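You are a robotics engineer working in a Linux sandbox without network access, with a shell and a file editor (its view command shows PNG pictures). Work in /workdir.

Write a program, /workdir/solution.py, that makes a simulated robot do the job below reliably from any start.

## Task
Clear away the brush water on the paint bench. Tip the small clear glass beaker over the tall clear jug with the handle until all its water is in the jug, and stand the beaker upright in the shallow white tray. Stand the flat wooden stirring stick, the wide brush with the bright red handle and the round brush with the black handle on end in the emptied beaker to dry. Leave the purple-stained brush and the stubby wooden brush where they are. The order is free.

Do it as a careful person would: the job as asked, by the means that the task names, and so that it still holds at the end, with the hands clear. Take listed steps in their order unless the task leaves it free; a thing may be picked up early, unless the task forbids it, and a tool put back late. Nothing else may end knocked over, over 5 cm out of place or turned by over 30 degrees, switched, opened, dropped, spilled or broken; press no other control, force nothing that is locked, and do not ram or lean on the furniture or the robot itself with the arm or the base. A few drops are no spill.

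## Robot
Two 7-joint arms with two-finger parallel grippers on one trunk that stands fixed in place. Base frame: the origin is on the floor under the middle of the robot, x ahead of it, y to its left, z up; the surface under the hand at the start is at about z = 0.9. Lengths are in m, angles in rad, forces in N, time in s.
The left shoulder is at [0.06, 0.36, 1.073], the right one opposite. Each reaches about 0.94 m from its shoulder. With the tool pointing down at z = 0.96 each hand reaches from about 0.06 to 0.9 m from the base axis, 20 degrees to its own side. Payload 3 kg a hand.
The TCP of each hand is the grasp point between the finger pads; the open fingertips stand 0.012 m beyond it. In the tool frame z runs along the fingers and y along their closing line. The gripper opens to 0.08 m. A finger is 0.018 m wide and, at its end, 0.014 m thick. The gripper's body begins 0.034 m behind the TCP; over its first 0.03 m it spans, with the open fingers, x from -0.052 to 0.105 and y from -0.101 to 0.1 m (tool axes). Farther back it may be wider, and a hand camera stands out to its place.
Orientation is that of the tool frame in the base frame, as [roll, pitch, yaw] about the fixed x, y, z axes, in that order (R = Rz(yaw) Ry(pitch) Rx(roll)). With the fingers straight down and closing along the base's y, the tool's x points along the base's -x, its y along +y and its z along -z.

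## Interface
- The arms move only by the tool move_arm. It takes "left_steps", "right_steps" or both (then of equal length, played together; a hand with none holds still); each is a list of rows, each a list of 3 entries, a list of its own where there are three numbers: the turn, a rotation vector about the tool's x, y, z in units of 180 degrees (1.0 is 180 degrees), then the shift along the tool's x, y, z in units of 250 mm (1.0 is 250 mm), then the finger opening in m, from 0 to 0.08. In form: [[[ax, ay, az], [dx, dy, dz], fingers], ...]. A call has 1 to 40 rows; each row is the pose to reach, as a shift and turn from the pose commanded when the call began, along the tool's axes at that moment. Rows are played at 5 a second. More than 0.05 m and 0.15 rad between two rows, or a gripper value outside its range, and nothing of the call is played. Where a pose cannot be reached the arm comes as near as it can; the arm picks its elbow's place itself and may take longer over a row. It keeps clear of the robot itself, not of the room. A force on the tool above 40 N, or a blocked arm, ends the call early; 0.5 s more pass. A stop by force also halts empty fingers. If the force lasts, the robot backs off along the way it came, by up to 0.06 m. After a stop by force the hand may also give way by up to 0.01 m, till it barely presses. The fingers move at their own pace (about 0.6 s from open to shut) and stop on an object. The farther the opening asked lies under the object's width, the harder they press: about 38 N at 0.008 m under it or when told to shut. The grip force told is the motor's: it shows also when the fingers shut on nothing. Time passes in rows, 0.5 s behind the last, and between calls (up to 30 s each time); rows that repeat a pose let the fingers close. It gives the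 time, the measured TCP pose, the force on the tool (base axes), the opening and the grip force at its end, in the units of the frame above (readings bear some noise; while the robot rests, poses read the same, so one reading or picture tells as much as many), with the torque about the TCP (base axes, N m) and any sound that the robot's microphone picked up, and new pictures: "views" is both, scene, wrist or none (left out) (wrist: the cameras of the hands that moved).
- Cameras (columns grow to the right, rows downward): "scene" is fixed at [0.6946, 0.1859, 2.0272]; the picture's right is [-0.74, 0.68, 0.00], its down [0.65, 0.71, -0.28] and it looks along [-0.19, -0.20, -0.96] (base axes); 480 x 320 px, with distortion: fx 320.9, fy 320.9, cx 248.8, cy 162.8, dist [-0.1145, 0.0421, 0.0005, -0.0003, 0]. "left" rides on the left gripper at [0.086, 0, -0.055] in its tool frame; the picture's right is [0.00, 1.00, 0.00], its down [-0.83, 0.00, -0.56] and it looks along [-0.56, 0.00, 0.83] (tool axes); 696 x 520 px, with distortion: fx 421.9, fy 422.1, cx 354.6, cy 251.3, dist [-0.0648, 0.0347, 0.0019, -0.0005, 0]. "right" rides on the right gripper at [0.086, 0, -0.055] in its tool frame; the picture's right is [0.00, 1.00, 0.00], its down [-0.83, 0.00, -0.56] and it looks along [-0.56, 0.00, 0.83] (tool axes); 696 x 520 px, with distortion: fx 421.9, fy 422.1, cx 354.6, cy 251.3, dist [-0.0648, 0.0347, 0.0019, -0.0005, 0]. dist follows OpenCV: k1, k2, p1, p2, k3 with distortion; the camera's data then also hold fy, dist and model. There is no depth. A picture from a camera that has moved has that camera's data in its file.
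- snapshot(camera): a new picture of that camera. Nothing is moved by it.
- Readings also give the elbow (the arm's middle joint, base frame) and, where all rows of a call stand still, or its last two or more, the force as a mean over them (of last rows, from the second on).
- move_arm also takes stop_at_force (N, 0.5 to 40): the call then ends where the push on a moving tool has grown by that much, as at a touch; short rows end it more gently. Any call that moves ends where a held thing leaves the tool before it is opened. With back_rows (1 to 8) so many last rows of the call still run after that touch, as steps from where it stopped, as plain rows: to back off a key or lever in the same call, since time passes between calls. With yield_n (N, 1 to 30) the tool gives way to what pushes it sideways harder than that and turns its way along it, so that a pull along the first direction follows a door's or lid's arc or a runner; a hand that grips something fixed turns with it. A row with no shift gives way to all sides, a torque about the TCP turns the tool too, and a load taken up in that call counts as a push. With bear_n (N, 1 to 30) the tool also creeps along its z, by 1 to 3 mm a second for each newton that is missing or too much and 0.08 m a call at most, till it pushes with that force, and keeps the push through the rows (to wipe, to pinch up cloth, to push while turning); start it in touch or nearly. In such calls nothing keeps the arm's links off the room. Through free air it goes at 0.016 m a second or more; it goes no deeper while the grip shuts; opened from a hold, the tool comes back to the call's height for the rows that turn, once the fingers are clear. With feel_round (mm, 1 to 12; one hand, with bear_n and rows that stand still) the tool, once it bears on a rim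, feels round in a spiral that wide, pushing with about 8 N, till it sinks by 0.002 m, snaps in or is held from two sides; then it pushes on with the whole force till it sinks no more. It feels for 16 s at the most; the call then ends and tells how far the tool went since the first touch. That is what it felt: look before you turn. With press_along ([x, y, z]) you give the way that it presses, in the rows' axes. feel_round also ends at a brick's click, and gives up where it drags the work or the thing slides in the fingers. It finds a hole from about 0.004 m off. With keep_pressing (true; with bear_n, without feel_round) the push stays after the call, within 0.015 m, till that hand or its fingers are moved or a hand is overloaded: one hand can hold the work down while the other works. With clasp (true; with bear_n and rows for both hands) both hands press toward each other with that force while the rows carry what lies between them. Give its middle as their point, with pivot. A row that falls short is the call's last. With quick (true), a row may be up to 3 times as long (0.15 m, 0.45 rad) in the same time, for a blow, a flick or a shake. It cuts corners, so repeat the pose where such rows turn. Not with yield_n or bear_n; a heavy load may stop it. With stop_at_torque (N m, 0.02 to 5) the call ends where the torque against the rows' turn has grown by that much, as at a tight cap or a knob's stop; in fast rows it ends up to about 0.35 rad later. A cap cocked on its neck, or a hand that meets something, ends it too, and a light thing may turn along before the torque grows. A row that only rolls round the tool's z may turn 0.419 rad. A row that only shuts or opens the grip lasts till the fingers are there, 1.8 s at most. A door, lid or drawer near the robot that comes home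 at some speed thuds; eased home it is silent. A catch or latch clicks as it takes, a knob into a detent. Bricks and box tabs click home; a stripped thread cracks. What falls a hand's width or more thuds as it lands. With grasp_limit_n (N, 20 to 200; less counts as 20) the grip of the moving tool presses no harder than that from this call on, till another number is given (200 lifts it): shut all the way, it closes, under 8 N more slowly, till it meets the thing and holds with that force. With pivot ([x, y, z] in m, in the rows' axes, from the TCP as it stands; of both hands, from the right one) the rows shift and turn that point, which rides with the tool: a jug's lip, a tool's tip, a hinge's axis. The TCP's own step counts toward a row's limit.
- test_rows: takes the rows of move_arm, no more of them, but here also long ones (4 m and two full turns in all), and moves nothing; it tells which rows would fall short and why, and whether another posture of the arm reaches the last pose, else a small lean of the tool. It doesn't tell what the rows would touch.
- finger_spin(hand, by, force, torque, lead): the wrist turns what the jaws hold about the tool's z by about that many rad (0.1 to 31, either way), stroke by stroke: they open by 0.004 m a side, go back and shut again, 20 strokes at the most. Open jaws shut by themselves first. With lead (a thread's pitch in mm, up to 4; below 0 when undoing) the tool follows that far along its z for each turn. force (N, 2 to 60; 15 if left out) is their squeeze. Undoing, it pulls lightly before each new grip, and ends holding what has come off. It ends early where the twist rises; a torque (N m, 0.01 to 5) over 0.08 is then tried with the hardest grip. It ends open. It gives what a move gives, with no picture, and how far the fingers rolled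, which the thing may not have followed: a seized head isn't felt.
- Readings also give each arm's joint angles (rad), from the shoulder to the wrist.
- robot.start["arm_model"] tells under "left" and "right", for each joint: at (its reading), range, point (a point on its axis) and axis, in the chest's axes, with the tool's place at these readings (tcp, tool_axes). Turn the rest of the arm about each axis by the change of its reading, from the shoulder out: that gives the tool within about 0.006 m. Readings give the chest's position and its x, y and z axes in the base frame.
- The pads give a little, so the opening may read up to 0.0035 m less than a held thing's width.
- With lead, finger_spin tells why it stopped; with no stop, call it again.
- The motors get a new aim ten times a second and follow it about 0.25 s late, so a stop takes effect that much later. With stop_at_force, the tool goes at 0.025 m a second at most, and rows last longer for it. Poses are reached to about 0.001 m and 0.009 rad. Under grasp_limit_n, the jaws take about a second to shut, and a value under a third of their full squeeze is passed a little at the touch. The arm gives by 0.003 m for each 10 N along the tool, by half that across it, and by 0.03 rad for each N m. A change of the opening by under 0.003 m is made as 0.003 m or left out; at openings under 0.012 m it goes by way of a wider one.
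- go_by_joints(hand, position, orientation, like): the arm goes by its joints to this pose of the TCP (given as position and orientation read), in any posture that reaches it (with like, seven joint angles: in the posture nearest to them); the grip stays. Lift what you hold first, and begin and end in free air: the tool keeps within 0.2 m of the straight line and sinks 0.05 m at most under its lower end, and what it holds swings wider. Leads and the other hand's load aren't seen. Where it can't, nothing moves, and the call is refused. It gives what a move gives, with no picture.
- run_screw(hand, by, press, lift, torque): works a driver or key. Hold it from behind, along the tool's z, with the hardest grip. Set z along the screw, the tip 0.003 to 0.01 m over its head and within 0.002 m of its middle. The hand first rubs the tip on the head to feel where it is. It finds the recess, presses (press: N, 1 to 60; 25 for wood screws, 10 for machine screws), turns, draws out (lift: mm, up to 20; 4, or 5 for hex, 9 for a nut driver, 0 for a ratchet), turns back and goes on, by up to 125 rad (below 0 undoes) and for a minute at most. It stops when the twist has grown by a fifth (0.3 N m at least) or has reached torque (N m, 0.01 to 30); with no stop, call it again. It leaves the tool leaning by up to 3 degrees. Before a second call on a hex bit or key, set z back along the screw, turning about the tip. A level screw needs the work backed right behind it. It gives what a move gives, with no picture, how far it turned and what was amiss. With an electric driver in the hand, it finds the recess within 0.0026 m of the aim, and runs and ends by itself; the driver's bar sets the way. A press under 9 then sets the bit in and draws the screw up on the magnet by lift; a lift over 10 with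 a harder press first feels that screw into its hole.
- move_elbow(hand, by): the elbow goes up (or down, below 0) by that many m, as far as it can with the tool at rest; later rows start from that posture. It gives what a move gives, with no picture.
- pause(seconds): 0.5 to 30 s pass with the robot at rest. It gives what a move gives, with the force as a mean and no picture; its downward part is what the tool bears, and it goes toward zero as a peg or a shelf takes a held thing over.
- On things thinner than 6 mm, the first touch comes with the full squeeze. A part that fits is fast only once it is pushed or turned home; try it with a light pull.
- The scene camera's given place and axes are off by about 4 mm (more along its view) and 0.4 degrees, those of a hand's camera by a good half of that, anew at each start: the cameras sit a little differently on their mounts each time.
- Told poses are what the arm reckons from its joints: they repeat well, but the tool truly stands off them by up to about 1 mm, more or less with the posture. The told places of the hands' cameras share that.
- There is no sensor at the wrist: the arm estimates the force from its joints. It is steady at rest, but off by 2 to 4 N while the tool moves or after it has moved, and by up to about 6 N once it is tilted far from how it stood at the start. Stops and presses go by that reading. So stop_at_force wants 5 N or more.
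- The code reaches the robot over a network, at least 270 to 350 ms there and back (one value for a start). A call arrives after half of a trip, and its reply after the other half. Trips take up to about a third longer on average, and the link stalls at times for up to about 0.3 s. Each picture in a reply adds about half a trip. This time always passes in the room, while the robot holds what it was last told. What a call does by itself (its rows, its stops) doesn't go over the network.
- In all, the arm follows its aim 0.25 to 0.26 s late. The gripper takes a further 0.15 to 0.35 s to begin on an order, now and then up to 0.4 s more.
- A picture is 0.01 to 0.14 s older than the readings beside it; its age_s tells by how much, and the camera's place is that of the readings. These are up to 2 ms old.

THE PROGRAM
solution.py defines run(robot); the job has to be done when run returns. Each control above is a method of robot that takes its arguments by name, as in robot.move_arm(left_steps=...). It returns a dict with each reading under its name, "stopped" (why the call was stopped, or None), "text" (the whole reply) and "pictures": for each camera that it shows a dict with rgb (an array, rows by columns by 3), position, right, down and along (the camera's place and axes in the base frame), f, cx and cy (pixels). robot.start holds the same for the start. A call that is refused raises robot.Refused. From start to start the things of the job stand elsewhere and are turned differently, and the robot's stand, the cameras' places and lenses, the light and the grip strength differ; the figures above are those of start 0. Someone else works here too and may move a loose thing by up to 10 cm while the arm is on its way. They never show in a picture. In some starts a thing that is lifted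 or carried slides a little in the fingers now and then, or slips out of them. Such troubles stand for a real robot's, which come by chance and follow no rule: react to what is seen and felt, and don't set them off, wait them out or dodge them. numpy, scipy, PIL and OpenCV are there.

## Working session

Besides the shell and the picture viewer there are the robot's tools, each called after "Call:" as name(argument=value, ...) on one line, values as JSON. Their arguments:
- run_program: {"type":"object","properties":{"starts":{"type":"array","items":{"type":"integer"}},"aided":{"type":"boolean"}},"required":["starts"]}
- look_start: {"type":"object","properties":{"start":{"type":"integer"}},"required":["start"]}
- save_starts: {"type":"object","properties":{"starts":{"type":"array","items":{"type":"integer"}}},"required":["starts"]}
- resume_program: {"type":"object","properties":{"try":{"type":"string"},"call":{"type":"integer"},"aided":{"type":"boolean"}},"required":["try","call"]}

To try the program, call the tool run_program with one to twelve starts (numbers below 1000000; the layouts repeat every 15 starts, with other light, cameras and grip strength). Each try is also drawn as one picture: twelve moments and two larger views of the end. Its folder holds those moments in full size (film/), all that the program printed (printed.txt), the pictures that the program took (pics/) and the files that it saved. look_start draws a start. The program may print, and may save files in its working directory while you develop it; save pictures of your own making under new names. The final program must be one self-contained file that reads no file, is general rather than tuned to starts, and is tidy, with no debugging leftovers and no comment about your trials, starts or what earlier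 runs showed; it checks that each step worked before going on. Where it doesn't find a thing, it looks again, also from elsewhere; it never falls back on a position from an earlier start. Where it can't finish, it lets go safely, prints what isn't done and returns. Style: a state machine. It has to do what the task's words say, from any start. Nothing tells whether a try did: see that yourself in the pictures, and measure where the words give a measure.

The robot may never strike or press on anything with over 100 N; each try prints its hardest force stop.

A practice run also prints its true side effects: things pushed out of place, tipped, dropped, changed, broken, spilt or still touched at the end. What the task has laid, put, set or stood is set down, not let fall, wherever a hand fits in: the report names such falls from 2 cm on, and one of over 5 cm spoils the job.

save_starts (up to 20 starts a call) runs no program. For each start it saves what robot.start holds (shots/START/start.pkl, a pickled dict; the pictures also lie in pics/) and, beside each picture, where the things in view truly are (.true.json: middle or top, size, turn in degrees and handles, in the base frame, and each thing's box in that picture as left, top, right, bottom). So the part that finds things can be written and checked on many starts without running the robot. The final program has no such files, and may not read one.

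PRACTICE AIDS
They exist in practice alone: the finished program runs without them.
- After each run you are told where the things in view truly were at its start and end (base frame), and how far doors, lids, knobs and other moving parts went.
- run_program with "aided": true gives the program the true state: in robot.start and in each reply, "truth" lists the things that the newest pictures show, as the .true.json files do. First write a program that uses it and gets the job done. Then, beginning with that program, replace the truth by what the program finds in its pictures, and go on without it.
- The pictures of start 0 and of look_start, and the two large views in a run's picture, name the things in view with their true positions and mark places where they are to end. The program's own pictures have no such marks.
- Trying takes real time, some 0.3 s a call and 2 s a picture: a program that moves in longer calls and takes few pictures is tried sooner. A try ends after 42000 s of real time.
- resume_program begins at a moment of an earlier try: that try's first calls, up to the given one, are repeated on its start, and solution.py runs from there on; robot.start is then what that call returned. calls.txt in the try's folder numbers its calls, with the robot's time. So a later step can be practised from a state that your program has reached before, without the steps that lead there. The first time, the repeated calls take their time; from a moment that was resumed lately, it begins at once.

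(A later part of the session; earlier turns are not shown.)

```bash
cd /workdir/dev; cat p0_head.py p1_view.py p2_find.py
```

```text
"""Clear away the brush water.

A state machine for a two-armed robot. It surveys the bench with the hand
cameras, pinches the beaker by its wall, empties it into the jug, stands it in
the tray and then stands the stick and the two brushes in it, bristles up.
Every thing is looked at again just before it is approached, every path is
checked against a model of the bench and of both arms, and every step is
checked by eye or by touch before the next one begins.
"""
import itertools
from collections import Counter, namedtuple
from contextlib import suppress
from enum import Enum, auto

import cv2
import numpy as np
from scipy import ndimage
from scipy.spatial import cKDTree
from scipy.spatial.transform import Rotation

TABLE = 0.9
UP = np.array([0.0, 0.0, 1.0])
HANDS = ("right", "left")
OTHER = {"right": "left", "left": "right"}
AREA = ((0.38, 1.04), (-0.82, 0.62))    # x and y range in which things are sought
SHOULDERS = {"right": np.array([0.06, -0.36, 1.073]), "left": np.array([0.06, 0.36, 1.073])}
WIDE_OPEN, AJAR = 0.08, 0.034           # finger openings

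Vessel = namedtuple("Vessel", "foot rim height tint")
BEAKER = Vessel(foot=0.033, rim=0.0405, height=0.09, tint=0.14)
JUG = Vessel(foot=0.045, rim=0.052, height=0.14, tint=0.2)
BEAKER_WALL, BEAKER_FLOOR = 0.0025, 0.004
TRAY = (0.2, 0.14, 0.025)               # length, width, height
TRAY_FLOOR = 0.004
DISC_RADIUS, DISC_HEIGHT = 0.03, 0.0045  # the tan layer in the beaker's bottom
HANDLE_REACH = 0.087                    # from the jug's axis to the bar of its handle


class Trouble(Exception):
    """A step did not go as planned."""


class NoWay(Trouble):
    """An arm has no clear way to where it should go."""


# ---------------------------------------------------------------- geometry

def unit(v):
    v = np.asarray(v, float)
    return v / (np.linalg.norm(v, axis=-1, keepdims=True) + 1e-12)


def heading(angle):
    """Level unit vector(s) at this angle from the base's x axis."""
    angle = np.asarray(angle, float)
    return np.stack([np.cos(angle), np.sin(angle), 0 * angle], -1)


def azimuth(v):
    return np.arctan2(v[..., 1], v[..., 0])


def wrap(angle):
    return (angle + np.pi) % (2 * np.pi) - np.pi


def turn(vector):
    """Rotation matrices of rotation vectors, of any leading shape."""
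    vector = np.asarray(vector, float)
    flat = Rotation.from_rotvec(vector.reshape(-1, 3)).as_matrix()
    return flat.reshape(vector.shape[:-1] + (3, 3))


def turn_vector(matrix):
    flat = Rotation.from_matrix(matrix.reshape(-1, 3, 3)).as_rotvec()
    return flat.reshape(matrix.shape[:-2] + (3,))


def axes_from(z, x):
    """Frame(s) with this z axis and the x axis nearest to x."""
    z, x = np.broadcast_arrays(unit(z), np.asarray(x, float))
    y = unit(np.cross(z, x))
    return np.stack([np.cross(y, z), y, z], -1)


def pose(axes, place):
    """4x4 pose(s)."""
    axes, place = np.asarray(axes, float), np.asarray(place, float)
    result = np.zeros(np.broadcast_shapes(axes.shape[:-2], place.shape[:-1]) + (4, 4))
    result[..., :3, :3], result[..., :3, 3], result[..., 3, 3] = axes, place, 1
    return result


def upright(places, angles=0.0):
    """Pose(s) of things that stand at these places with these headings."""
    return pose(turn(UP * np.asarray(angles)[..., None]), places)


def shifted(poses, by):
    return pose(poses[..., :3, :3], poses[..., :3, 3] + by)


def apply(poses, points):
    """Points (m, 3) carried by pose(s) (..., 4, 4): (..., m, 3)."""
    return points @ np.swapaxes(poses[..., :3, :3], -1, -2) + poses[..., None, :3, 3]


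def gap(a, b):
    """Distance and angle between poses."""
    angle = turn_vector(np.swapaxes(a[..., :3, :3], -1, -2) @ b[..., :3, :3])
    return np.linalg.norm(a[..., :3, 3] - b[..., :3, 3], axis=-1), np.linalg.norm(angle, axis=-1)


def level_distance(a, b):
    return np.linalg.norm((a - b)[..., :2], axis=-1)


def shoulder_distances(points):
    return np.array([level_distance(points, shoulder) for shoulder in SHOULDERS.values()])


def resample(poses, step, swing):
    """The path after its first pose, in steps of at most this length and angle."""
    parts = []
    for a, b in zip(poses, poses[1:]):
        distance, angle = gap(a, b)
        count = max(int(np.ceil(max(distance / step, angle / swing))), 1)
        shares = np.arange(1, count + 1)[:, None] / count
        twist = turn_vector(a[:3, :3].T @ b[:3, :3])
        parts.append(pose(a[:3, :3] @ turn(shares * twist), a[:3, 3] + shares * (b - a)[:3, 3]))
    return np.concatenate(parts)


def combinations(*values):
    """Every choice of one from each list, as one array per list."""
    return [grid.ravel() for grid in np.meshgrid(*values, indexing="ij")]


def box_corners(low, high):
    return np.array(list(itertools.product(*zip(low, high))))


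def finger_boxes(opening):
    """Tips and stems of both fingers, as (low, high) corners in the tool frame."""
    boxes = []
    for side in (1, -1):
        for half, thick, back, front in ((0.009, 0.015, -0.01, 0.012), (0.011, 0.026, -0.034, -0.01)):
            ys = sorted((side * opening / 2, side * (opening / 2 + thick)))
            boxes.append(((-half, ys[0], back), (half, ys[1], front)))
    return boxes


def hand_boxes(opening):
    """The fingers, the gripper's body, the box on its back, the camera and the last link."""
    return finger_boxes(opening) + [
        ((-0.024, -0.103, -0.06), (0.024, 0.103, -0.034)),
        ((-0.032, -0.103, -0.1), (0.032, 0.103, -0.06)),
        ((-0.055, -0.018, -0.08), (0.0, 0.018, -0.04)),
        ((0.0, -0.021, -0.087), (0.112, 0.021, -0.038)),
        ((-0.08, -0.05, -0.16), (0.08, 0.05, -0.1))]


# ---------------------------------------------------------------- pictures

LIGHT, PALE, RED, SEEN = range(4)


class View:
    """A hand camera's picture, with its colours told relative to the bench's wood.

    The channels are logarithmic: LIGHT is brightness, with soft shadows evened out,
    PALE is blue over red (0 on wood, about 0.55 on anything grey) and RED is red over
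    green. SEEN is 0 outside the picture and behind the solids given, the robot's parts.
    """

    def __init__(self, picture, solids, wood=None):
        self.eye = np.array(picture["position"], float)
        axes = np.array([picture[name] for name in ("right", "down", "along")], float).T
        self.axes = Rotation.from_matrix(axes).as_matrix()
        self.focal = np.array([picture["f"], picture.get("fy", picture["f"])])
        self.centre = np.array([picture["cx"], picture["cy"]])
        self.distortion = picture.get("dist", np.zeros(5))
        smooth = cv2.GaussianBlur(np.asarray(picture["rgb"], np.float32), (0, 0), 0.9)
        r, g, b = np.moveaxis(np.log(smooth + 8), -1, 0)
        seen = np.ones(r.shape, np.uint8)
        for corners in solids:
            if ((corners - self.eye) @ self.axes[:, 2]).min() > 0.01:
                cv2.fillConvexPoly(seen, cv2.convexHull(self.project(corners).astype(np.int32)), 0)
        self.image = np.dstack([(r + g + b) / 3, b - r, r - g, seen]).astype(np.float32)
        self.wood = self._wood_colour(wood)
        self.image[..., :SEEN] -= self.wood
        self.image[..., LIGHT] -= self._shade()

    def _shade(self):
        """The brightness of the wood round each pixel."""
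        light, pale, red, seen = np.moveaxis(self.image[::4, ::4], -1, 0)
        wood = seen * (abs(pale) < 0.17) * (abs(red) < 0.1) * (abs(light) < 0.9)
        total, weight = (cv2.GaussianBlur(values, (0, 0), 12) for values in (wood * light, wood))
        return cv2.resize(total / (weight + 0.02), self.image.shape[1::-1])

    def _wood_colour(self, guess):
        colours = self.sample(Grid(((0.55, 0.95), AREA[1]), 0.005).points(TABLE))
        colours = colours[colours[..., SEEN] > 0.99, :SEEN]
        wood = np.median(colours, 0) if guess is None else guess
        for _ in range(3):
            alike = colours[(np.abs(colours - wood) < (0.5, 0.12, 0.07)).all(1)]
            if len(alike) > 150:
                wood = np.median(alike, 0)
        return wood

    def project(self, points):
        """Pixel coordinates; far outside the picture for what the lens can't see."""
        local = ((points - self.eye) @ self.axes).astype(np.float32)
        depth = np.maximum(local[..., 2], 1e-3)
        x, y = np.clip(local[..., 0] / depth, -2, 2), np.clip(local[..., 1] / depth, -2, 2)
        k1, k2, p1, p2, k3 = map(float, self.distortion)
        r2 = x * x + y * y
        radial = 1 + r2 * (k1 + r2 * (k2 + r2 * k3))
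        radial = np.maximum(radial, 0.7)
        bent = np.stack([x * radial + 2 * p1 * x * y + p2 * (r2 + 2 * x * x),
                         y * radial + 2 * p2 * x * y + p1 * (r2 + 2 * y * y)], -1)
        return (bent * self.focal + self.centre).astype(np.float32)

    def sample(self, points, image=None):
        """The channels at the pixels that show these points (..., 3)."""
        image = self.image if image is None else image
        pixels = self.project(points).reshape(-1, 2)
        padded = np.pad(pixels, ((0, -len(pixels) % 256), (0, 0))).reshape(-1, 256, 2)
        values = cv2.remap(image, padded, None, cv2.INTER_LINEAR)
        return values.reshape(-1, image.shape[2])[:len(pixels)].reshape(points.shape[:-1] + (-1,))

    def across(self, points, tangents, outward, pixels):
        """Steps of so many pixels across an outline, pointing out of the thing."""
        rays = points - self.eye
        normals = unit(np.cross(tangents, rays))
        normals *= np.where((normals * outward).sum(-1, keepdims=True) < 0, -1, 1)
        return normals * np.linalg.norm(rays, axis=-1, keepdims=True) * pixels / self.focal[0]


class Grid:
    """Square cells over a part of the bench; rows run along x and columns along y."""

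    def __init__(self, area, cell):
        self.cell = cell
        self.xs, self.ys = (np.arange(low, high, cell) for low, high in area)
        self.shape = (len(self.xs), len(self.ys))

    def points(self, z):
        return np.stack(np.broadcast_arrays(self.xs[:, None], self.ys[None, :], z), -1)

    def index(self, points):
        """Row and column of the cells nearest to the points."""
        return tuple(np.clip(np.rint((points[..., i] - marks[0]) / self.cell).astype(int), 0, len(marks) - 1)
                     for i, marks in enumerate((self.xs, self.ys)))

    def offsets(self, reach):
        """The x and y of the cells of a filter kernel."""
        steps = np.arange(-round(reach / self.cell), round(reach / self.cell) + 1) * self.cell
        return np.meshgrid(steps, steps, indexing="ij")

    def peaks(self, scores, count, apart):
        """(row, column) of the best local maxima."""
        tops = np.argwhere(scores == ndimage.maximum_filter(scores, int(2 * apart / self.cell) | 1))
        return [tuple(top) for top in tops[np.argsort(-scores[tuple(tops.T)])[:count]]]


# ---------------------------------------------------------------- finding things

Found = namedtuple("Found", "pose score")
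GLASSY = np.array([0.5, 1.0, 0.0])      # what glass or white paint adds to the wood's colour
SPIRAL = np.linspace(0.25, 1, 24)[:, None] * heading(np.arange(24) * 2.4)    # points spread over a level disc


def climb(score, start, steps, rounds=4):
    """Pattern search for the best parameters; score takes rows of them."""
    moves = np.array(list(itertools.product((0, -1, 1), repeat=len(start))))
    best, steps = np.array(start, float), np.array(steps, float)
    for _ in range(rounds):
        for _ in range(8):
            scores = score(best + moves * steps)
            choice = np.argmax(scores)
            best = best + moves[choice] * steps
            if choice == 0:
                break
        steps = steps / 2
    return best, scores[choice]


def level_poses(values, z):
    """Poses of things standing at height z, from rows of x, y and, if given, heading."""
    angle = values[..., 2] if values.shape[-1] > 2 else 0 * values[..., 0]
    return upright(np.stack([values[..., 0], values[..., 1], 0 * angle + z], -1), angle)


def views_of(views, place, count):
    """The nearest few views that show this place or, failing any, some of its surroundings."""
    for reach, least in ((0.04, 0.45), (0.09, 0.1)):
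        showing = [view for view in views if view.sample(place + reach * SPIRAL)[:, SEEN].mean() > least]
        if showing:
            break
    return sorted(showing, key=lambda view: np.linalg.norm(view.eye - place))[:count]


def area_round(place, reach):
    return tuple((max(low, place[i] - reach), min(high, place[i] + reach))
                 for i, (low, high) in enumerate(AREA))


def edge_steps(view, points, steps):
    """Colour just inside less colour just outside, and whether both are seen."""
    inside, outside = view.sample(points - steps), view.sample(points + steps)
    return (inside - outside)[..., :SEEN], (inside[..., SEEN] * outside[..., SEEN] > 0.99)


def mean_seen(values, seen):
    """Mean over all views' probes; what is barely seen counts for less."""
    return (sum((v * s).sum(-1) for v, s in zip(values, seen))
            / np.maximum(sum(s.sum(-1) for s in seen), 0.4 * min(len(seen), 2) * seen[0].shape[-1]))


def vessel_outline(view, shape, vessel, disc, glass):
    """Probes on the outline of a vessel at this pose: their places in its frame, their steps and their signs.

    Against white the glass hardly shows, but the tan disc in the beaker's bottom does. disc is
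    the angle to either side up to which its edge is probed: water bends the look of the far part.
    """
    axes = vessel[:3, :3]
    toward = (view.eye - vessel[:3, 3]) @ axes
    flare = (shape.rim - shape.foot) / shape.height
    facing = azimuth(toward)
    half = np.arccos(np.clip((shape.foot + flare * toward[2]) / np.hypot(*toward[:2]), -1, 1))
    round_disc = np.arange(-disc, disc, 0.05)
    rings = [(np.arange(40) * np.pi / 20, shape.rim, shape.height, 1),
             (facing + np.linspace(-1.3, 1.3, 16), shape.foot, 0.002, 1),
             (facing + round_disc, DISC_RADIUS, DISC_HEIGHT - 0.0015 * np.cos(round_disc)[:, None], -1)]
    parts = [(heading(a) * radius + UP * z, heading(a + np.pi / 2), heading(a), sign + 0 * a)
             for a, radius, z, sign in rings]
    zs = np.linspace(0.1, 0.9, 10)[:, None] * shape.height
    for out in heading(facing + np.array([half, -half])):
        parts.append((out * (shape.foot + flare * zs) + UP * zs, UP + out * flare + 0 * zs,
                      out + 0 * zs, np.full(len(zs), float(half > 0))))
    places, tangents, outward, signs = map(np.concatenate, zip(*parts))
    steps = view.across(apply(vessel, places), tangents @ axes.T, outward @ axes.T, 2.5)
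    return places, steps, signs if glass else np.minimum(signs, 0)


def vessel_judge(views, shape, vessel, disc, glass=True, blur=1.0):
    """A function that tells how well poses near this one fit the vessel's outline."""
    outlines = [vessel_outline(view, shape, vessel, disc, glass) for view in views]
< truncated lines 351-415 >
...s_of(views, foot + UP * 0.08, 8):
        steps = unit(np.cross(UP, bars - view.eye)) * 0.011
        middle, left, right = (view.sample(bars + steps * side) for side in (0, 1, -1))
        ridge = np.minimum(*((middle - flank)[..., :SEEN] @ GLASSY for flank in (left, right)))
        values.append(np.tanh(ridge / 0.1))
        seen.append(middle[..., SEEN] * left[..., SEEN] * right[..., SEEN] > 0.99)
    return angles[np.argmax(mean_seen(values, seen))] if values else 0.0


def mosaic(views, grid, z, channel):
    """Median over the views of a function of the colour, on a level plane; NaN where unseen."""
    planes = [view.sample(grid.points(z)) for view in views]
    stack = np.sort([np.where(p[..., SEEN] > 0.99, channel(p), np.nan) for p in planes], 0)
    count = (~np.isnan(stack)).sum(0)[None]
    middle = [np.take_along_axis(stack, np.maximum(i, 0), 0)[0] for i in ((count - 1) // 2, count // 2)]
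    return (middle[0] + middle[1]) / 2


def best_turns(grid, image, kernel, reach, angles):
    """For every cell the best match of a turned template, and the angle of it."""
    kx, ky = grid.offsets(reach)
    matches = np.array([
        cv2.filter2D(image, -1, kernel(kx * np.cos(a) + ky * np.sin(a), ky * np.cos(a) - kx * np.sin(a)),
                     borderType=cv2.BORDER_CONSTANT) for a in angles])
    return matches.max(0), angles[matches.argmax(0)]


def share(mask):
    return mask / mask.sum()


def whiteness(colour):
    return np.clip(colour[..., PALE] / 0.4, 0, 1) * np.clip(colour[..., LIGHT] / 0.3 + 0.4, 0, 1)


def fit_tray(views, start):
    views = views_of(views, np.array([*start[:2], TABLE]), 4)
    if not views:
        return Found(level_poses(start, TABLE), 0.0)
    sides = []
    for axis, sign in itertools.product((0, 1), (1, -1)):
        out, along = np.eye(3)[axis] * sign, np.eye(3)[1 - axis]
        marks = np.linspace(-0.42, 0.42, 14)[:, None] * TRAY[1 - axis]
        sides.append((out * TRAY[axis] / 2 + along * marks + UP * TRAY[2], out + 0 * marks))
    rim, outward = map(np.concatenate, zip(*sides))
    floor = box_corners((-0.07, -0.04, TRAY_FLOOR), (0.07, 0.04, TRAY_FLOOR))[::2]
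    floor = np.concatenate([floor, floor * (0, 1, 1), floor * (1, 0, 1)])

    def score(values):
        poses = level_poses(values, TABLE)
        values, seen, white, shown = [], [], [], []
        for view in views:
            outer, lip, wall = (view.sample(apply(poses, rim + outward * d)) for d in (0.003, -0.002, -0.009))
            values.append(np.tanh((lip - outer)[..., :SEEN] @ GLASSY / 0.3)
                          + np.tanh((lip - wall)[..., LIGHT] / 0.15) / 2)
            seen.append(outer[..., SEEN] * wall[..., SEEN] > 0.99)
            inside = view.sample(apply(poses, floor))
            white.append(whiteness(inside))
            shown.append(inside[..., SEEN] > 0.99)
        return mean_seen(values, seen) * mean_seen(white, shown)

    best, value = climb(score, start, (0.004, 0.004, 0.04))
    return Found(level_poses(best, TABLE), value)


def find_tray(views, area=AREA):
    """The white rectangle of the tray's size that has a raised lip all round."""
    def template(u, v):
        beyond = np.maximum(abs(u) - TRAY[0] / 2, abs(v) - TRAY[1] / 2)
        return share(beyond < 0) - share((beyond > 0) & (beyond < 0.015))

    grid = Grid(area, 0.004)
    image = np.nan_to_num(mosaic(views, grid, TABLE + TRAY[2], whiteness), nan=0.3)
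    match, angle = best_turns(grid, image, template, 0.145, np.radians(np.arange(0, 180, 6)))
    places = grid.points(TABLE)
    fits = [fit_tray(views, np.array([*places[top][:2], angle[top]])) for top in grid.peaks(match, 4, 0.03)]
    return max(fits, key=lambda fit: fit.score)


def redness(colour):
    return np.clip((colour[..., RED] - 0.15) / 0.7, 0, 1)


def blackness(colour):
    return np.clip((-colour[..., LIGHT] - 0.15) / 0.6, 0, 1) * np.clip(colour[..., PALE] / 0.3, 0.3, 1)


def birchness(colour):
    """Greater on the stick's light wood than on the bench or on anything white."""
    off_colour = np.maximum(abs(colour[..., PALE]) - 0.1, 0)
    return np.clip(5 * (colour[..., LIGHT] - 1.5 * colour[..., RED] - 3 * off_colour - 0.05), 0, 1.3)


def wooden_edge(inside, outside):
    """An edge with wood inside it: the raised stick may be lit or shaded, and seen against anything."""
    step = inside - outside
    off_colour = np.maximum(abs(inside[..., PALE] - 0.08) - 0.2, 0) + np.maximum(abs(inside[..., RED] + 0.06) - 0.08, 0)
    return np.clip(1 - 10 * off_colour, 0, 1) * np.maximum(4 * np.hypot(step[..., LIGHT], step[..., PALE]) - 0.3, 0)


# A rod's frame has its origin at the end that goes down, x along it and z up as it lies.
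# handle is the length of its evenly coloured part and radii are the half widths at both ends of that.
# grips are the places to hold it by, and ruddy is the middle of a red or brown stretch next to the ferrule.
Rod = namedtuple("Rod", "name length handle radii thickness head likeness grips ruddy")
RODS = {
    "stick": Rod("stirring stick", 0.16, 0.16, (0.008, 0.008), 0.005, 0.008, birchness, (0.146, 0.134), None),
    "wide": Rod("wide red brush", 0.191, 0.115, (0.0035, 0.007), 0.014, 0.012, redness, (0.138, 0.127), 0.098),
    "round": Rod("round black brush", 0.21, 0.133, (0.0035, 0.007), 0.014, 0.007, blackness, (0.164, 0.147), 0.19),
}


def rod_poses(values):
    """Rod poses from rows of the lower end's x, y, z, the heading and the rise."""
    tilt = turn(np.array([0.0, -1.0, 0.0]) * values[..., 4:5])
    return pose(turn(UP * values[..., 3:4]) @ tilt, values[..., :3])


def rod_score(views, rod, poses, pixels=2.5):
    """How well poses (n, 4, 4) fit a rod: both long edges, both ends of the handle and the ferrule."""
    def edge(inside, outside):
        if flat and poses[0, 2, 0] > 0.4:
            return np.tanh(1.5 * wooden_edge(inside, outside))
        return np.tanh(1.5 * (rod.likeness(inside) - rod.likeness(outside)))

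    flat = rod.handle == rod.length
    marks = np.linspace(0.004, rod.handle - 0.004, 20)
    radius = np.interp(marks, (0, rod.handle), rod.radii)
    origin, along = poses[:, None, :3, 3], poses[:, None, :3, 0]
    spine = origin + along * marks[:, None]
    values, seen = [], []
    for view in views:
        rays = spine - view.eye
        side = np.cross(along, unit(rays))
        side, sidelong = unit(side), np.linalg.norm(side, axis=-1).min(-1, keepdims=True) > 0.3
        step = np.linalg.norm(rays, axis=-1, keepdims=True) * pixels / view.focal[0]
        half = radius[:, None]
        if flat:
            edgewise = abs((side * poses[:, None, :3, 2]).sum(-1, keepdims=True))
            half = half * np.sqrt(np.maximum(1 - edgewise ** 2, 0)) + rod.thickness / 2 * edgewise
        inner, outer = np.maximum(half - step, 0), half + step
        colours = [view.sample(spine + side * offset) for offset in (inner, outer, -inner, -outer)]
        left, right = edge(*colours[:2]), edge(*colours[2:])
        value = [0.6 * np.minimum(left, right) + 0.2 * (left + right)]
        shown = [colours[1][..., SEEN] * colours[3][..., SEEN] > 0.99]
        for mark, sign in ((0.0, -1), (rod.handle, 1)):
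            reach = 1.5 * step[:, :1] * sign
            inside, outside = (view.sample(origin + along * (mark + d)) for d in (-reach, reach))
            value.append(edge(inside, outside).repeat(2, -1))
            shown.append((outside[..., SEEN] > 0.99).repeat(2, -1))
        if not flat:
            metal = view.sample(origin + along * (rod.handle + np.array([[0.008], [0.016], [0.024]])))
            value.append(np.clip(metal[..., PALE] / 0.3, 0, 1) * 2 - 1)
            shown.append(metal[..., SEEN] > 0.99)
        values.append(np.concatenate(value, -1))
        seen.append(np.concatenate(shown, -1) & sidelong)
    return mean_seen(values, seen)


def fit_rod(views, rod, start):
    """The lying rod nearest to this pose."""
    middle = apply(start, np.array([[rod.handle / 2, 0, 0]]))[0]
    views = views_of(views, middle, 5)
    if not views:
        return Found(start, 0.0)
    known = np.array([*middle[:2], azimuth(start[:3, 0])])

    def poses(values):
        centred = level_poses(values, TABLE + rod.thickness / 2)
        return shifted(centred, -centred[:, :3, 0] * rod.handle / 2)

    def score(values, pixels):
        """Where its ends are not seen well, the rod had better stay where it was along its length."""
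        return rod_score(views, rod, poses(values), pixels) - 3 * abs((values - known) @ along)

    along, steps = heading(known[2]), np.array([0.002, 0.002, 0.03])
    rough, _ = climb(lambda v: score(v, 6), known, steps * 2, 2)
    slid = rough + np.outer(np.arange(-20, 21) * 0.002, along)
    best, value = climb(lambda v: score(v, 2.5), slid[np.argmax(score(slid, 4))], steps / 2, 3)
    return Found(poses(best[None])[0], value)


def lies_there(view, rod, place):
    """Whether a picture from just above a lying rod shows its parts, as far as they are in view, at this pose."""
    def stretch(middle, aside=0.0):
        centre = np.array([middle, aside, 0.4 * rod.thickness])
        return view.sample(apply(poses, np.linspace(centre - (0.009, 0, 0), centre + (0.009, 0, 0), 19)))

    def edged(middle, wanted):
        colours = [stretch(middle, side * rod.radii[0] * part) for side in (1, -1) for part in (0.6, 1.3)]
        edges = np.minimum(wooden_edge(*colours[:2]), wooden_edge(*colours[2:]))
        return (edges > 0.15) == wanted, np.prod(colours, 0)[..., SEEN]

    poses = place @ upright(np.column_stack(combinations((0, -0.005, 0.005), (0, -0.0015, 0.0015, -0.003, 0.003), (0,))))
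    if rod.ruddy is None:
        parts = [edged(middle, 0 < middle < rod.length)
                 for middle in (-0.018, 0.018, rod.length / 2, rod.length - 0.018, rod.length + 0.018)]
    else:
        ruddy, ferrule = stretch(rod.ruddy), stretch(rod.handle + 0.02)
        parts = [(ruddy[..., RED] > 0.15, ruddy[..., SEEN]), (ferrule[..., PALE] > 0.25, ferrule[..., SEEN])]
    right, seen = np.swapaxes(parts, 0, 1) > 0.99
    in_view, fitting = seen.mean(-1) > 0.4, (right & seen).sum(-1) > 0.7 * seen.sum(-1)
    return ((fitting | ~in_view).all(0) & (in_view.sum(0) >= 2)).any()


def rod_guesses(views, rod, area):
    """Rough poses of things on the bench that have the rod's colour and shape, either way round."""
    def template(u, v):
        along = abs(u) < rod.handle / 2
        beside = along & (abs(v) > rod.radii[1] + 0.001) & (abs(v) < rod.radii[1] + 0.007)
        beyond = ~along & (abs(u) < rod.handle / 2 + 0.008) & (abs(v) < 0.005)
        return share(along & (abs(v) < 0.8 * np.mean(rod.radii))) - 0.85 * share(beside) - 0.15 * share(beyond)

    grid, z = Grid(area, 0.002), TABLE + rod.thickness / 2
    image = mosaic(views, grid, z, rod.likeness)
    blurred = ndimage.median_filter(np.nan_to_num(image)[::5, ::5], 7)
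    level = cv2.resize(blurred, image.shape[::-1])
    image = np.nan_to_num(np.clip(image - level, -0.3, 1))
    match, angle = best_turns(grid, image, template, rod.handle / 2 + 0.012, np.radians(np.arange(0, 180, 4)))
    places = grid.points(z)
    match[shoulder_distances(places).min(0) > 0.9] = -1
    flips = (0,) if rod.handle == rod.length else (0, np.pi)
    return [rod_poses(np.array([*(places[top] - heading(a) * rod.handle / 2), a, 0]))
            for top in grid.peaks(match, 4, 0.015) for a in angle[top] + flips]


def find_rod(views, rod, area, possible):
    """The best rod of this kind that lies flat on the bench, in a pose that is possible."""
    fits = [fit_rod(views, rod, guess) for guess in rod_guesses(views, rod, area)]
    return max((fit._replace(score=fit.score * possible(fit.pose)) for fit in fits), key=lambda fit: fit.score)


def find_standing_rod(views, rod, foot, expected=None):
    """The best rod of this kind that stands in the beaker at this place; rather near the expected pose."""
    views = views_of(views, foot + UP * BEAKER.height, 4)
    if not views:
        return Found(upright(foot), 0.0)
    heights = np.array([BEAKER_FLOOR + 0.002, BEAKER.height])
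    resting = np.array([BEAKER.foot - rod.radii[0] / 2, BEAKER.rim - 0.6 * rod.thickness]) - BEAKER_WALL - 0.001

    def poses(values):
        """From rows of the x and y at which the rod meets the floor and passes the rim."""
        tips, passes = np.insert(values.reshape(-1, 2, 2), 2, heights, -1).swapaxes(0, 1)
        along = unit(passes - tips)
        return rod_poses(np.column_stack([foot + tips, azimuth(along), np.arcsin(along[:, 2])]))

    def score(values, pixels=2.5):
        """A rod that has come to rest touches the wall with its tip, and the rim."""
        places = values.reshape(-1, 2, 2)
        slack = resting - np.linalg.norm(places, axis=-1)
        unlikely = np.maximum(slack, 0) @ (4, 10) + 30 * np.maximum(-slack - 0.003, 0).sum(1)
        if expected is not None:
            tip, along = expected[:3, 3] - foot, expected[:3, 0]
            unlikely += 4 * level_distance(places, (tip + np.outer(heights - tip[2], along / along[2]))[:, :2]).sum(1)
        return rod_score(views, rod, poses(values), pixels) - unlikely

    tip, across, lean, over = combinations(resting[0] - (0, 0.013), np.radians(np.arange(-100, 101, 20)),
                                           np.radians(np.arange(0, 360, 6)), resting[1] - (0, 0.009))
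    guesses = np.hstack([-heading(lean + across)[:, :2] * tip[:, None], heading(lean)[:, :2] * over[:, None]])
    fits = [climb(score, guess, (0.003,) * 4, 3) for guess in guesses[np.argsort(-score(guesses, 5))[:4]]]
    best = poses(max(fits, key=lambda fit: fit[1])[0][None])
    plainest = max(rod_score([view], rod, best)[0] for view in views)
    return Found(best[0], max(rod_score(views, rod, best)[0], 0.7 * plainest))


def fit_held(views, name, tool, grip, emptied):
    """The pose of a held thing, which may have slid and turned between the pads."""
    held = np.linalg.inv(grip)
    lengthwise = held[:3, 2 if name == "beaker" else 0]
    crosswise = np.cross((0.0, 1.0, 0.0), lengthwise)

    def poses(values):
        slide = values[:, :1] * lengthwise + values[:, 1:2] * crosswise
        return tool @ pose(turn(np.array([0.0, 1.0, 0.0]) * values[:, 2:]), slide * (1, 0, 1)) @ held

    def judge(about, blur):
        if name == "beaker":
            score = vessel_judge(views, BEAKER, poses(about[None])[0], np.pi if emptied else 1.4, blur=blur)
        else:
            def score(rods):
                return rod_score(views, RODS[name], rods, 2.5 * blur)
        return lambda values: (score(poses(values)) - np.linalg.norm(values * (2, 8, 0.15), axis=1)
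                               - 6 * np.maximum(values[:, 0], 0))

    guesses = np.column_stack(combinations(np.arange(-8, 9) * 0.004, (0.0,), np.arange(-24, 25) * 0.03))
    rough = guesses[np.argmax(judge(np.zeros(3), 2.4)(guesses))]
    best, value = climb(judge(rough, 1.0), rough, (0.002, 0.002, 0.02), 3)
    return Found(poses(best[None])[0], value)
```

```bash
cd /workdir/dev; sed -n 78,152p p2_find.py; cat p3_bench.py p4_arm.py
```

```text
    return places, steps, signs if glass else np.minimum(signs, 0)


def vessel_judge(views, shape, vessel, disc, glass=True, blur=1.0):
    """A function that tells how well poses near this one fit the vessel's outline."""
    outlines = [vessel_outline(view, shape, vessel, disc, glass) for view in views]

    def score(poses):
        values, seen = [], []
        for view, (places, steps, signs) in zip(views, outlines):
            step, both = edge_steps(view, apply(poses, places), steps * blur)
            values.append(np.tanh(np.where(signs < 0, -step[..., PALE], step @ GLASSY) / shape.tint))
            seen.append(both & (signs != 0))
        return mean_seen(values, seen)

    return score


def fit_vessel(views, shape, foot, in_tray):
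    """The upright vessel nearest to this place; on the bench its bottom must look light and plain.

    A camera may sit a little higher or lower than it is told to, so the height gives a little too.
    """
    def score(shifts):
        return judge(upright(foot + shifts)) - 15 * abs(shifts[:, 2])

    views = views_of(views, foot + UP * shape.height / 2, 5)
    if not views:
        return Found(upright(foot), 0.0)
    judge, steps = vessel_judge(views, shape, upright(foot), np.pi * in_tray, not in_tray), np.arange(-4, 5) * 0.002
    guesses = np.column_stack(combinations(steps, steps, steps[2:-2] * (not in_tray)))
    best, value = climb(score, guesses[np.argmax(score(guesses))], (0.002, 0.002, 0.002 * (not in_tray)), 3)
    vessel = upright(foot + best * (1, 1, 0))
    bottom = np.concatenate([view.sample(apply(vessel, 0.025 * SPIRAL)) for view in views])
    unlike = (bottom[:, SEEN] > 0.99) & ((bottom[:, LIGHT] < -0.12) | (abs(bottom[:, RED]) > 0.3))
    return Found(vessel, value if in_tray else value * (1 - unlike.mean()))


def find_vessel(views, shape, area=AREA, in_tray=False, not_near=None):
    """The best upright vessel of this shape: its circles vote for places, its outline decides."""
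    grid, floor = Grid(area, 0.003), TABLE + TRAY_FLOOR * in_tray
    circles = [(shape.rim, shape.height, 1),
               (DISC_RADIUS, DISC_HEIGHT, -1) if in_tray else (shape.foot, 0.0, 1)]
    kx, ky = grid.offsets(shape.rim + 0.008)
    radii = np.hypot(kx, ky) + 1e-9
    votes, cover = np.zeros(grid.shape), np.zeros(grid.shape)
    for view, (radius, z, sign) in itertools.product(views, circles):
        plane = view.sample(grid.points(floor + z))
        seen = cv2.erode((plane[..., SEEN] > 0.99).astype(np.float32), np.ones((3, 3)))
        slopes = np.array(np.gradient(plane[..., PALE]))
        slopes *= sign * seen / (np.hypot(*slopes) + 0.04)
        ring = np.exp(-((radii - radius) / 0.003) ** 2)
        ring /= ring.sum()
        for slope, k in zip(slopes, (kx, ky)):
            votes -= cv2.filter2D(slope, -1, ring * k / radii, borderType=cv2.BORDER_CONSTANT)
        cover += cv2.filter2D(seen, -1, ring, borderType=cv2.BORDER_CONSTANT)
    votes /= cover + 1.5
    feet = grid.points(floor)
    votes[shoulder_distances(feet).min(0) > 0.97] = -1
    if not_near is not None:
        votes[level_distance(feet, not_near) < 0.08] = -1
    fits = [fit_vessel(views, shape, feet[top], in_tray) for top in grid.peaks(votes, 5, 0.012)]
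    return max(fits, key=lambda fit: fit.score)


def jug_handle(views, foot):
    """Heading of the jug's handle: where a pale upright bar stands off its wall."""
    angles = np.radians(np.arange(0, 360, 3))
    bars = foot + heading(angles)[:, None] * HANDLE_REACH + UP * np.linspace(0.055, 0.11, 7)[:, None]
    values, seen = [], []
    for view in views_of(views, foot + UP * 0.08, 8):
        steps = unit(np.cross(UP, bars - view.eye)) * 0.011
        middle, left, right = (view.sample(bars + steps * side) for side in (0, 1, -1))
        ridge = np.minimum(*((middle - flank)[..., :SEEN] @ GLASSY for flank in (left, right)))
        values.append(np.tanh(ridge / 0.1))
# ---------------------------------------------------------------- the bench

def balls(points, radii):
    """Rows of x, y, z and radius."""
    return np.concatenate([points, np.broadcast_to(radii, points.shape[:-1])[..., None]], -1)


def carried(poses, solid):
    return balls(apply(poses, solid[:, :3]), solid[:, 3])


def line(a, b, spacing=0.008):
    return np.linspace(a, b, int(np.linalg.norm(np.subtract(b, a)) / spacing) + 2)


def vessel_solid(shape):
    shares, angles = combinations(np.linspace(0, 1, int(shape.height / 0.02) + 2),
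                                  np.arange(0, 2 * np.pi, 0.01 / shape.rim))
    radii = shape.foot + (shape.rim - shape.foot) * shares - 0.001
    zs = 0.002 + shares * (shape.height - 0.004)
    return balls(heading(angles) * radii[:, None] + UP * zs[:, None], 0.002)


def jug_solid():
    corners = [(JUG.rim, 0, 0.125), (HANDLE_REACH, 0, 0.12), (HANDLE_REACH, 0, 0.04), (JUG.foot, 0, 0.035)]
    handle = np.concatenate([line(a, b) for a, b in zip(corners, corners[1:])])
    return np.concatenate([vessel_solid(JUG), balls(handle, 0.01)])


def tray_solid():
    corners = np.array([(1, 1, 0), (1, -1, 0), (-1, -1, 0), (-1, 1, 0)]) * (np.array(TRAY) / 2 - 0.003)
    outline = np.concatenate([line(a, b) for a, b in zip(corners, np.roll(corners, 1, 0))])
    return balls(np.concatenate([outline + UP * z for z in (0.008, TRAY[2] - 0.003)]), 0.003)


def rod_solid(rod):
    marks = line(rod.radii[0], rod.length - rod.head, 0.006)
    return balls(marks[:, None] * (1.0, 0, 0), np.interp(marks, (0, rod.handle, rod.length), (*rod.radii, rod.head)))


SOLIDS = {"beaker": vessel_solid(BEAKER), "jug": jug_solid(), "tray": tray_solid(),
          **{name: rod_solid(rod) for name, rod in RODS.items()}}


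class Bench:
    """Where the things of the job were last seen, and how high everything else may reach.

    Space counts as empty where bare wood has been seen through it.
    """

    LEVELS = np.arange(0.004, 0.17, 0.008)

    def __init__(self):
        self.places = {}
        self.grid = Grid(AREA, 0.005)
        self.seen_through = np.zeros(self.LEVELS.shape + self.grid.shape, int)
        self.footprints = np.zeros(self.grid.shape, bool)
        self.heights = np.zeros(self.grid.shape)
        self.bare = np.zeros(self.grid.shape, bool)

    def carve(self, views):
        for view in views:
            light, pale, red, seen = np.moveaxis(view.image, -1, 0)
            wood = (abs(pale) < 0.17) & (abs(red) < 0.1) & (light > -0.6) & (light < 0.4) & (seen > 0)
            wood = cv2.morphologyEx(wood.astype(np.float32), cv2.MORPH_OPEN, np.ones((5, 5)))[..., None]
            for counts, level in zip(self.seen_through, self.LEVELS):
                counts += view.sample(self.grid.points(TABLE + level), wood)[..., 0] > 0.5
        for name in self.places:
            self.footprints |= self.footprint(name)
        empty = (self.seen_through >= 2) | self.footprints
        front = np.argmax(empty[0].mean(1) > 0.6)
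        self.bare = ~ndimage.binary_opening(~empty[0], np.ones((2, 2)))
        self.heights = np.cumprod(~empty, 0).sum(0) * (self.LEVELS[1] - self.LEVELS[0]) * ~self.bare
        self.heights[:front + 2], self.bare[:front + 2] = 0, False
        self.heights = np.maximum(self.heights, np.minimum(ndimage.maximum_filter(self.heights, 3), 0.009))

    def footprint(self, name):
        rows, columns = self.grid.index(carried(self.places[name], SOLIDS[name]))
        cells = np.zeros(self.grid.shape, np.uint8)
        cv2.fillConvexPoly(cells, cv2.convexHull(np.column_stack([columns, rows]).astype(np.int32)), 1)
        return cv2.dilate(cells, np.ones((5, 5))) > 0

    def elbow_room(self, without):
        """For every cell, the distance to the nearest thing or edge of the bench."""
        free = self.bare.copy()
        for name in self.places.keys() - {without}:
            free &= ~self.footprint(name)
        return ndimage.distance_transform_edt(free) * self.grid.cell

    def obstacles(self, *without):
        solids = [carried(place, SOLIDS[name]) for name, place in self.places.items() if name not in without]
        return np.concatenate(solids + [np.zeros((1, 4))])

    def depth_in_clutter(self, solid):
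        """How far each ball dips into the things that have no model; their upper parts are less sure."""
        heights, level = self.heights[self.grid.index(solid)], solid[..., 2] - solid[..., 3] - TABLE
        return (heights > 0) * (np.maximum(np.minimum(heights, 0.06) - level, 0) + np.maximum(heights - level, 0) / 8)

    def uncluttered(self, name, place):
        """Whether a thing can be here, where no tall thing without a model is known to be."""
        return self.heights[self.grid.index(carried(place, SOLIDS[name]))].mean() < 0.035

    def in_tray(self, points, margin=0.0):
        if "tray" not in self.places:
            return np.zeros(points.shape[:-1], bool)
        local = (points - self.places["tray"][:3, 3]) @ self.places["tray"][:3, :3]
        return (abs(local[..., :2]) < np.array(TRAY[:2]) / 2 - margin).all(-1)

    def beaker_in_tray(self):
        return "beaker" in self.places and bool(self.in_tray(self.places["beaker"][:3, 3], BEAKER.foot))

    def standing(self):
        """The rods that stand in the beaker."""
        return [name for name in RODS if name in self.places and self.places[name][2, 0] > 0.6]


# ---------------------------------------------------------------- the robot

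EYE = pose(axes_from((-0.5627, 0.0, 0.8266), (0.0, 1.0, 0.0)), (0.086, 0.0, -0.055))    # the camera in the tool frame
HAND_BALLS = np.array([(0, y, -0.066, 0.048) for y in (-0.075, -0.025, 0.025, 0.075)] + [
    (0, -0.03, -0.01, 0.035), (0, 0.03, -0.01, 0.035), (0.088, 0, -0.062, 0.04), (0, 0, -0.13, 0.08)])


class Arm:
    """An arm's kinematics. Everything takes arrays of postures or of tool poses."""

    REST = np.array([0.1, 0.1, 0.0, 1.6, 0.0, 1.2, -0.8])
    STIFFNESS = np.array([0.3, 0.2, 0.5, 0.15, 0.2, 0.15, 0.03])
    NEAR_LIMIT = 0.4

    def __init__(self, start, hand):
        model = start["arm_model"][hand]
        chest = pose(np.transpose(start["chest axes"]), start["chest position"])
        self.zero = np.array(model["at"])
        self.points = apply(chest, np.array(model["point"]))
        self.axes = unit(np.array(model["axis"]) @ chest[:3, :3].T)
        self.crosses = np.cross(np.eye(3), self.axes[:, None])
        self.tool = chest @ pose(Rotation.from_matrix(np.transpose(model["tool_axes"])).as_matrix(), model["tcp"])
        self.low, self.high = np.transpose(model["range"]) + [[0.08], [-0.08]]
        self.low[3], self.high[5] = 0.65, 2.6    # neither stretched out nor folded onto the forearm

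    def chain(self, postures):
        """The tool's pose, and each joint's place and axis."""
        angles = (postures - self.zero)[..., None, None]
        turns = np.eye(3) + np.sin(angles) * self.crosses + (1 - np.cos(angles)) * (self.crosses @ self.crosses)
        axes, origin = np.broadcast_to(np.eye(3), postures.shape[:-1] + (3, 3)), 0.0
        places, directions = [], []
        for i in range(7):
            places.append(axes @ self.points[i] + origin)
            directions.append(axes @ self.axes[i])
            axes = axes @ turns[..., i, :, :]
            origin = places[-1] - axes @ self.points[i]
        return pose(axes, origin) @ self.tool, np.stack(places, -2), np.stack(directions, -2)

    def tools(self, postures):
        return self.chain(postures)[0]

    def links(self, postures):
        """Balls round the upper arm, the forearm and the wrist."""
        tools, places, _ = self.chain(postures)
        shoulder, elbow, wrist = (places[..., i, :] for i in (1, 3, 4))
        head = tools[..., :3, 3] - 0.21 * tools[..., :3, 2]
        centres = [shoulder + (elbow - shoulder) * s for s in (0.0, 0.35, 0.7)]
        centres += [elbow + (wrist - elbow) * s for s in (0.0, 0.25, 0.5, 0.75, 1.0)] + [head]
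        return balls(np.stack(centres, -2), (0.1, 0.08, 0.08, 0.095, 0.075, 0.08, 0.09, 0.09, 0.065))

    def solid(self, postures):
        return np.concatenate([self.links(postures), carried(self.tools(postures), HAND_BALLS)], -2)

    def _overshoot(self, postures):
        return postures - np.clip(postures, self.low + self.NEAR_LIMIT, self.high - self.NEAR_LIMIT)

    def strain(self, postures):
        return (self.STIFFNESS * (postures - self.REST) ** 2 + 15 * self._overshoot(postures) ** 2).sum(-1)

    def nudge(self, postures, targets, relax=0.0):
        """One step toward the targets; with relax, the spare freedom goes to easing the strain."""
        tools, places, axes = self.chain(postures)
        twist = turn_vector(targets[..., :3, :3] @ np.swapaxes(tools[..., :3, :3], -1, -2))
        error = np.concatenate([(targets - tools)[..., :3, 3], 0.3 * twist], -1)[..., None]
        columns = np.concatenate([np.cross(axes, tools[..., None, :3, 3] - places), 0.3 * axes], -1)
        jacobian = np.swapaxes(columns, -1, -2)
        slope = self.STIFFNESS * (postures - self.REST) + 15 * self._overshoot(postures)
        drift = -relax * np.clip(slope, -1.5, 1.5)[..., None]
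        step = drift + columns @ np.linalg.solve(jacobian @ columns + 2e-4 * np.eye(6), error - jacobian @ drift)
        return postures + step[..., 0] / np.maximum(abs(step).max(-2) / 0.6, 1)

    def moved(self, postures, by):
        """Postures with the tool shifted so, as far as the joints allow."""
        targets = shifted(self.tools(postures), by)
        for _ in range(8):
            postures = np.clip(self.nudge(postures, targets), self.low, self.high)
        return postures

    def reaches(self, postures, targets):
        distance, angle = gap(self.tools(postures), targets)
        return (distance < 0.002) & (angle < 0.01) & ((postures >= self.low) & (postures <= self.high)).all(-1)

    def solve(self, targets):
        """For each tool pose (n, 4, 4), the least strained posture that was found for it."""
        postures = np.tile(self.REST, (len(targets), 3, 1))
        postures[:, :, 4] = (0.0, -1.5, 1.5)
        targets = targets[:, None]
        for i in range(30):
            postures = self.nudge(postures, targets, 0.2 if i < 26 else 0.0)
            if i < 12:
                postures[..., 6] = self.REST[6] + wrap(postures[..., 6] - self.REST[6])
            postures = np.clip(postures, self.low - (i < 12) * np.eye(7)[6], self.high + (i < 12) * np.eye(7)[6])
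        cost = self.strain(postures) + 1e3 * ~self.reaches(postures, targets)
        return postures[np.arange(len(postures)), cost.argmin(1)]

    def follow(self, postures, paths):
        """The postures that rows along the paths (n, m, 4, 4) lead through, and whether they get to the end."""
        trail = np.zeros(paths.shape[:2] + (7,)) + np.reshape(postures, (-1, 1, 7))
        going = np.arange(len(paths))
        for i in range(paths.shape[1]):
            postures, targets = trail[going, max(i - 1, 0)], paths[going, i]
            for _ in range(3):
                postures = self.nudge(postures, targets)
            trail[going, i] = postures
            going = going[self.reaches(postures, targets)]
            if not len(going):
                break
        return trail, np.isin(np.arange(len(paths)), going)


class Rig:
    """The robot's controls, in terms of tool poses and postures."""

    def __init__(self, robot):
        self.robot, self.reading = robot, robot.start
        self.arms = {hand: Arm(robot.start, hand) for hand in HANDS}
        self.openings = dict.fromkeys(HANDS, WIDE_OPEN)
        self.wood = {}

    def tool(self, hand):
        axes = Rotation.from_euler("xyz", self.reading[f"{hand}_orientation"]).as_matrix()
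        return pose(axes, self.reading[f"{hand}_position"])

    def eye(self, hand):
        return (self.tool(hand) @ EYE)[:3, 3]

    def posture(self, hand):
        return np.array(self.reading[f"{hand}_joint angles"])

    def width(self, hand):
        return self.reading[f"{hand}_gripper_width"]

    def _command(self, control, **arguments):
        try:
            self.reading = getattr(self.robot, control)(**arguments)
        except self.robot.Refused as refusal:
            raise Trouble(f"{control} was refused: {refusal}") from None
        return self.reading["stopped"]

    def _play(self, hand, poses, **options):
        relative = np.linalg.inv(self.tool(hand)) @ poses
        turns, shifts = turn_vector(relative[:, :3, :3]) / np.pi, relative[:, :3, 3] / 0.25
        rows = [[t.tolist(), s.tolist(), self.openings[hand]] for t, s in zip(turns, shifts)]
        return self._command("move_arm", **{f"{hand}_steps": rows}, **options)

    def _expect(self, hand, target, stopped):
        distance, angle = gap(self.tool(hand), target)
        if stopped or distance > 0.008 or angle > 0.06:
            raise Trouble(f"the {hand} hand did not get there: {stopped or 'it fell short'}")

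    def glide(self, hand, poses, step=0.025, swing=0.1):
        """Moves the tool through these poses."""
        rows = resample([self.tool(hand), *poses], step, swing)
        for part in np.array_split(rows, np.ceil(len(rows) / min(39, 2.8 // swing))):
            self._expect(hand, part[-1], self._play(hand, np.concatenate([part, part[-1:]])))

    def feel(self, hand, rows, slack):
        """Plays these rows until the tool meets something.

        The force is only an estimate, so a stop with more than slack to go is put to a second test.
        """
        stops = []
        while len(rows) and len(stops) < 3:
            stopped = self._play(hand, rows[:40], stop_at_force=6)
            here = self.tool(hand)
            if not (stopped and "force" in stopped):
                self._expect(hand, rows[:40][-1], stopped)
                rows = rows[40:]
            elif gap(here, rows[-1])[0] < slack or (stops and gap(here, stops[-1])[0] < 0.004):
                return
            else:
                stops.append(here)
                rows = rows[np.argmin(gap(rows, here)[0]):]

    def swing(self, hand, postures):
        """Moves the arm by its joints through these postures."""
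        for goal in postures:
            start = self.posture(hand)
            for like in np.linspace(start, goal, int(abs(goal - start).max() / 1.3) + 2)[1:]:
                tool = self.arms[hand].tools(like)
                angles = Rotation.from_matrix(tool[:3, :3]).as_euler("xyz")
                self._expect(hand, tool, self._command("go_by_joints", hand=hand, position=tool[:3, 3].tolist(),
                                                       orientation=angles.tolist(), like=like.tolist()))

    def fingers(self, hand, opening):
        """Opens or shuts the fingers and tells how far apart they end."""
        if opening != self.openings[hand]:
            self.openings[hand] = opening
            self._play(hand, np.array([self.tool(hand)] * 4))
        return self.width(hand)

    def look(self, hand):
        """A new picture of this hand's camera."""
        other = OTHER[hand]
        solids = [apply(self.tool(side), box_corners(np.subtract(low, 0.003), np.add(high, 0.003)))
                  for side, boxes in ((hand, finger_boxes), (other, hand_boxes))
                  for low, high in boxes(self.width(side))]
        solids += [box_corners(ball[:3] - 0.7 * ball[3], ball[:3] + 0.7 * ball[3])
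                   for ball in self.arms[other].links(self.posture(other))]
        view = View(self.robot.snapshot(camera=hand)["pictures"][hand], solids, self.wood.get(hand))
        self.wood.setdefault(hand, view.wood)
        return view
```

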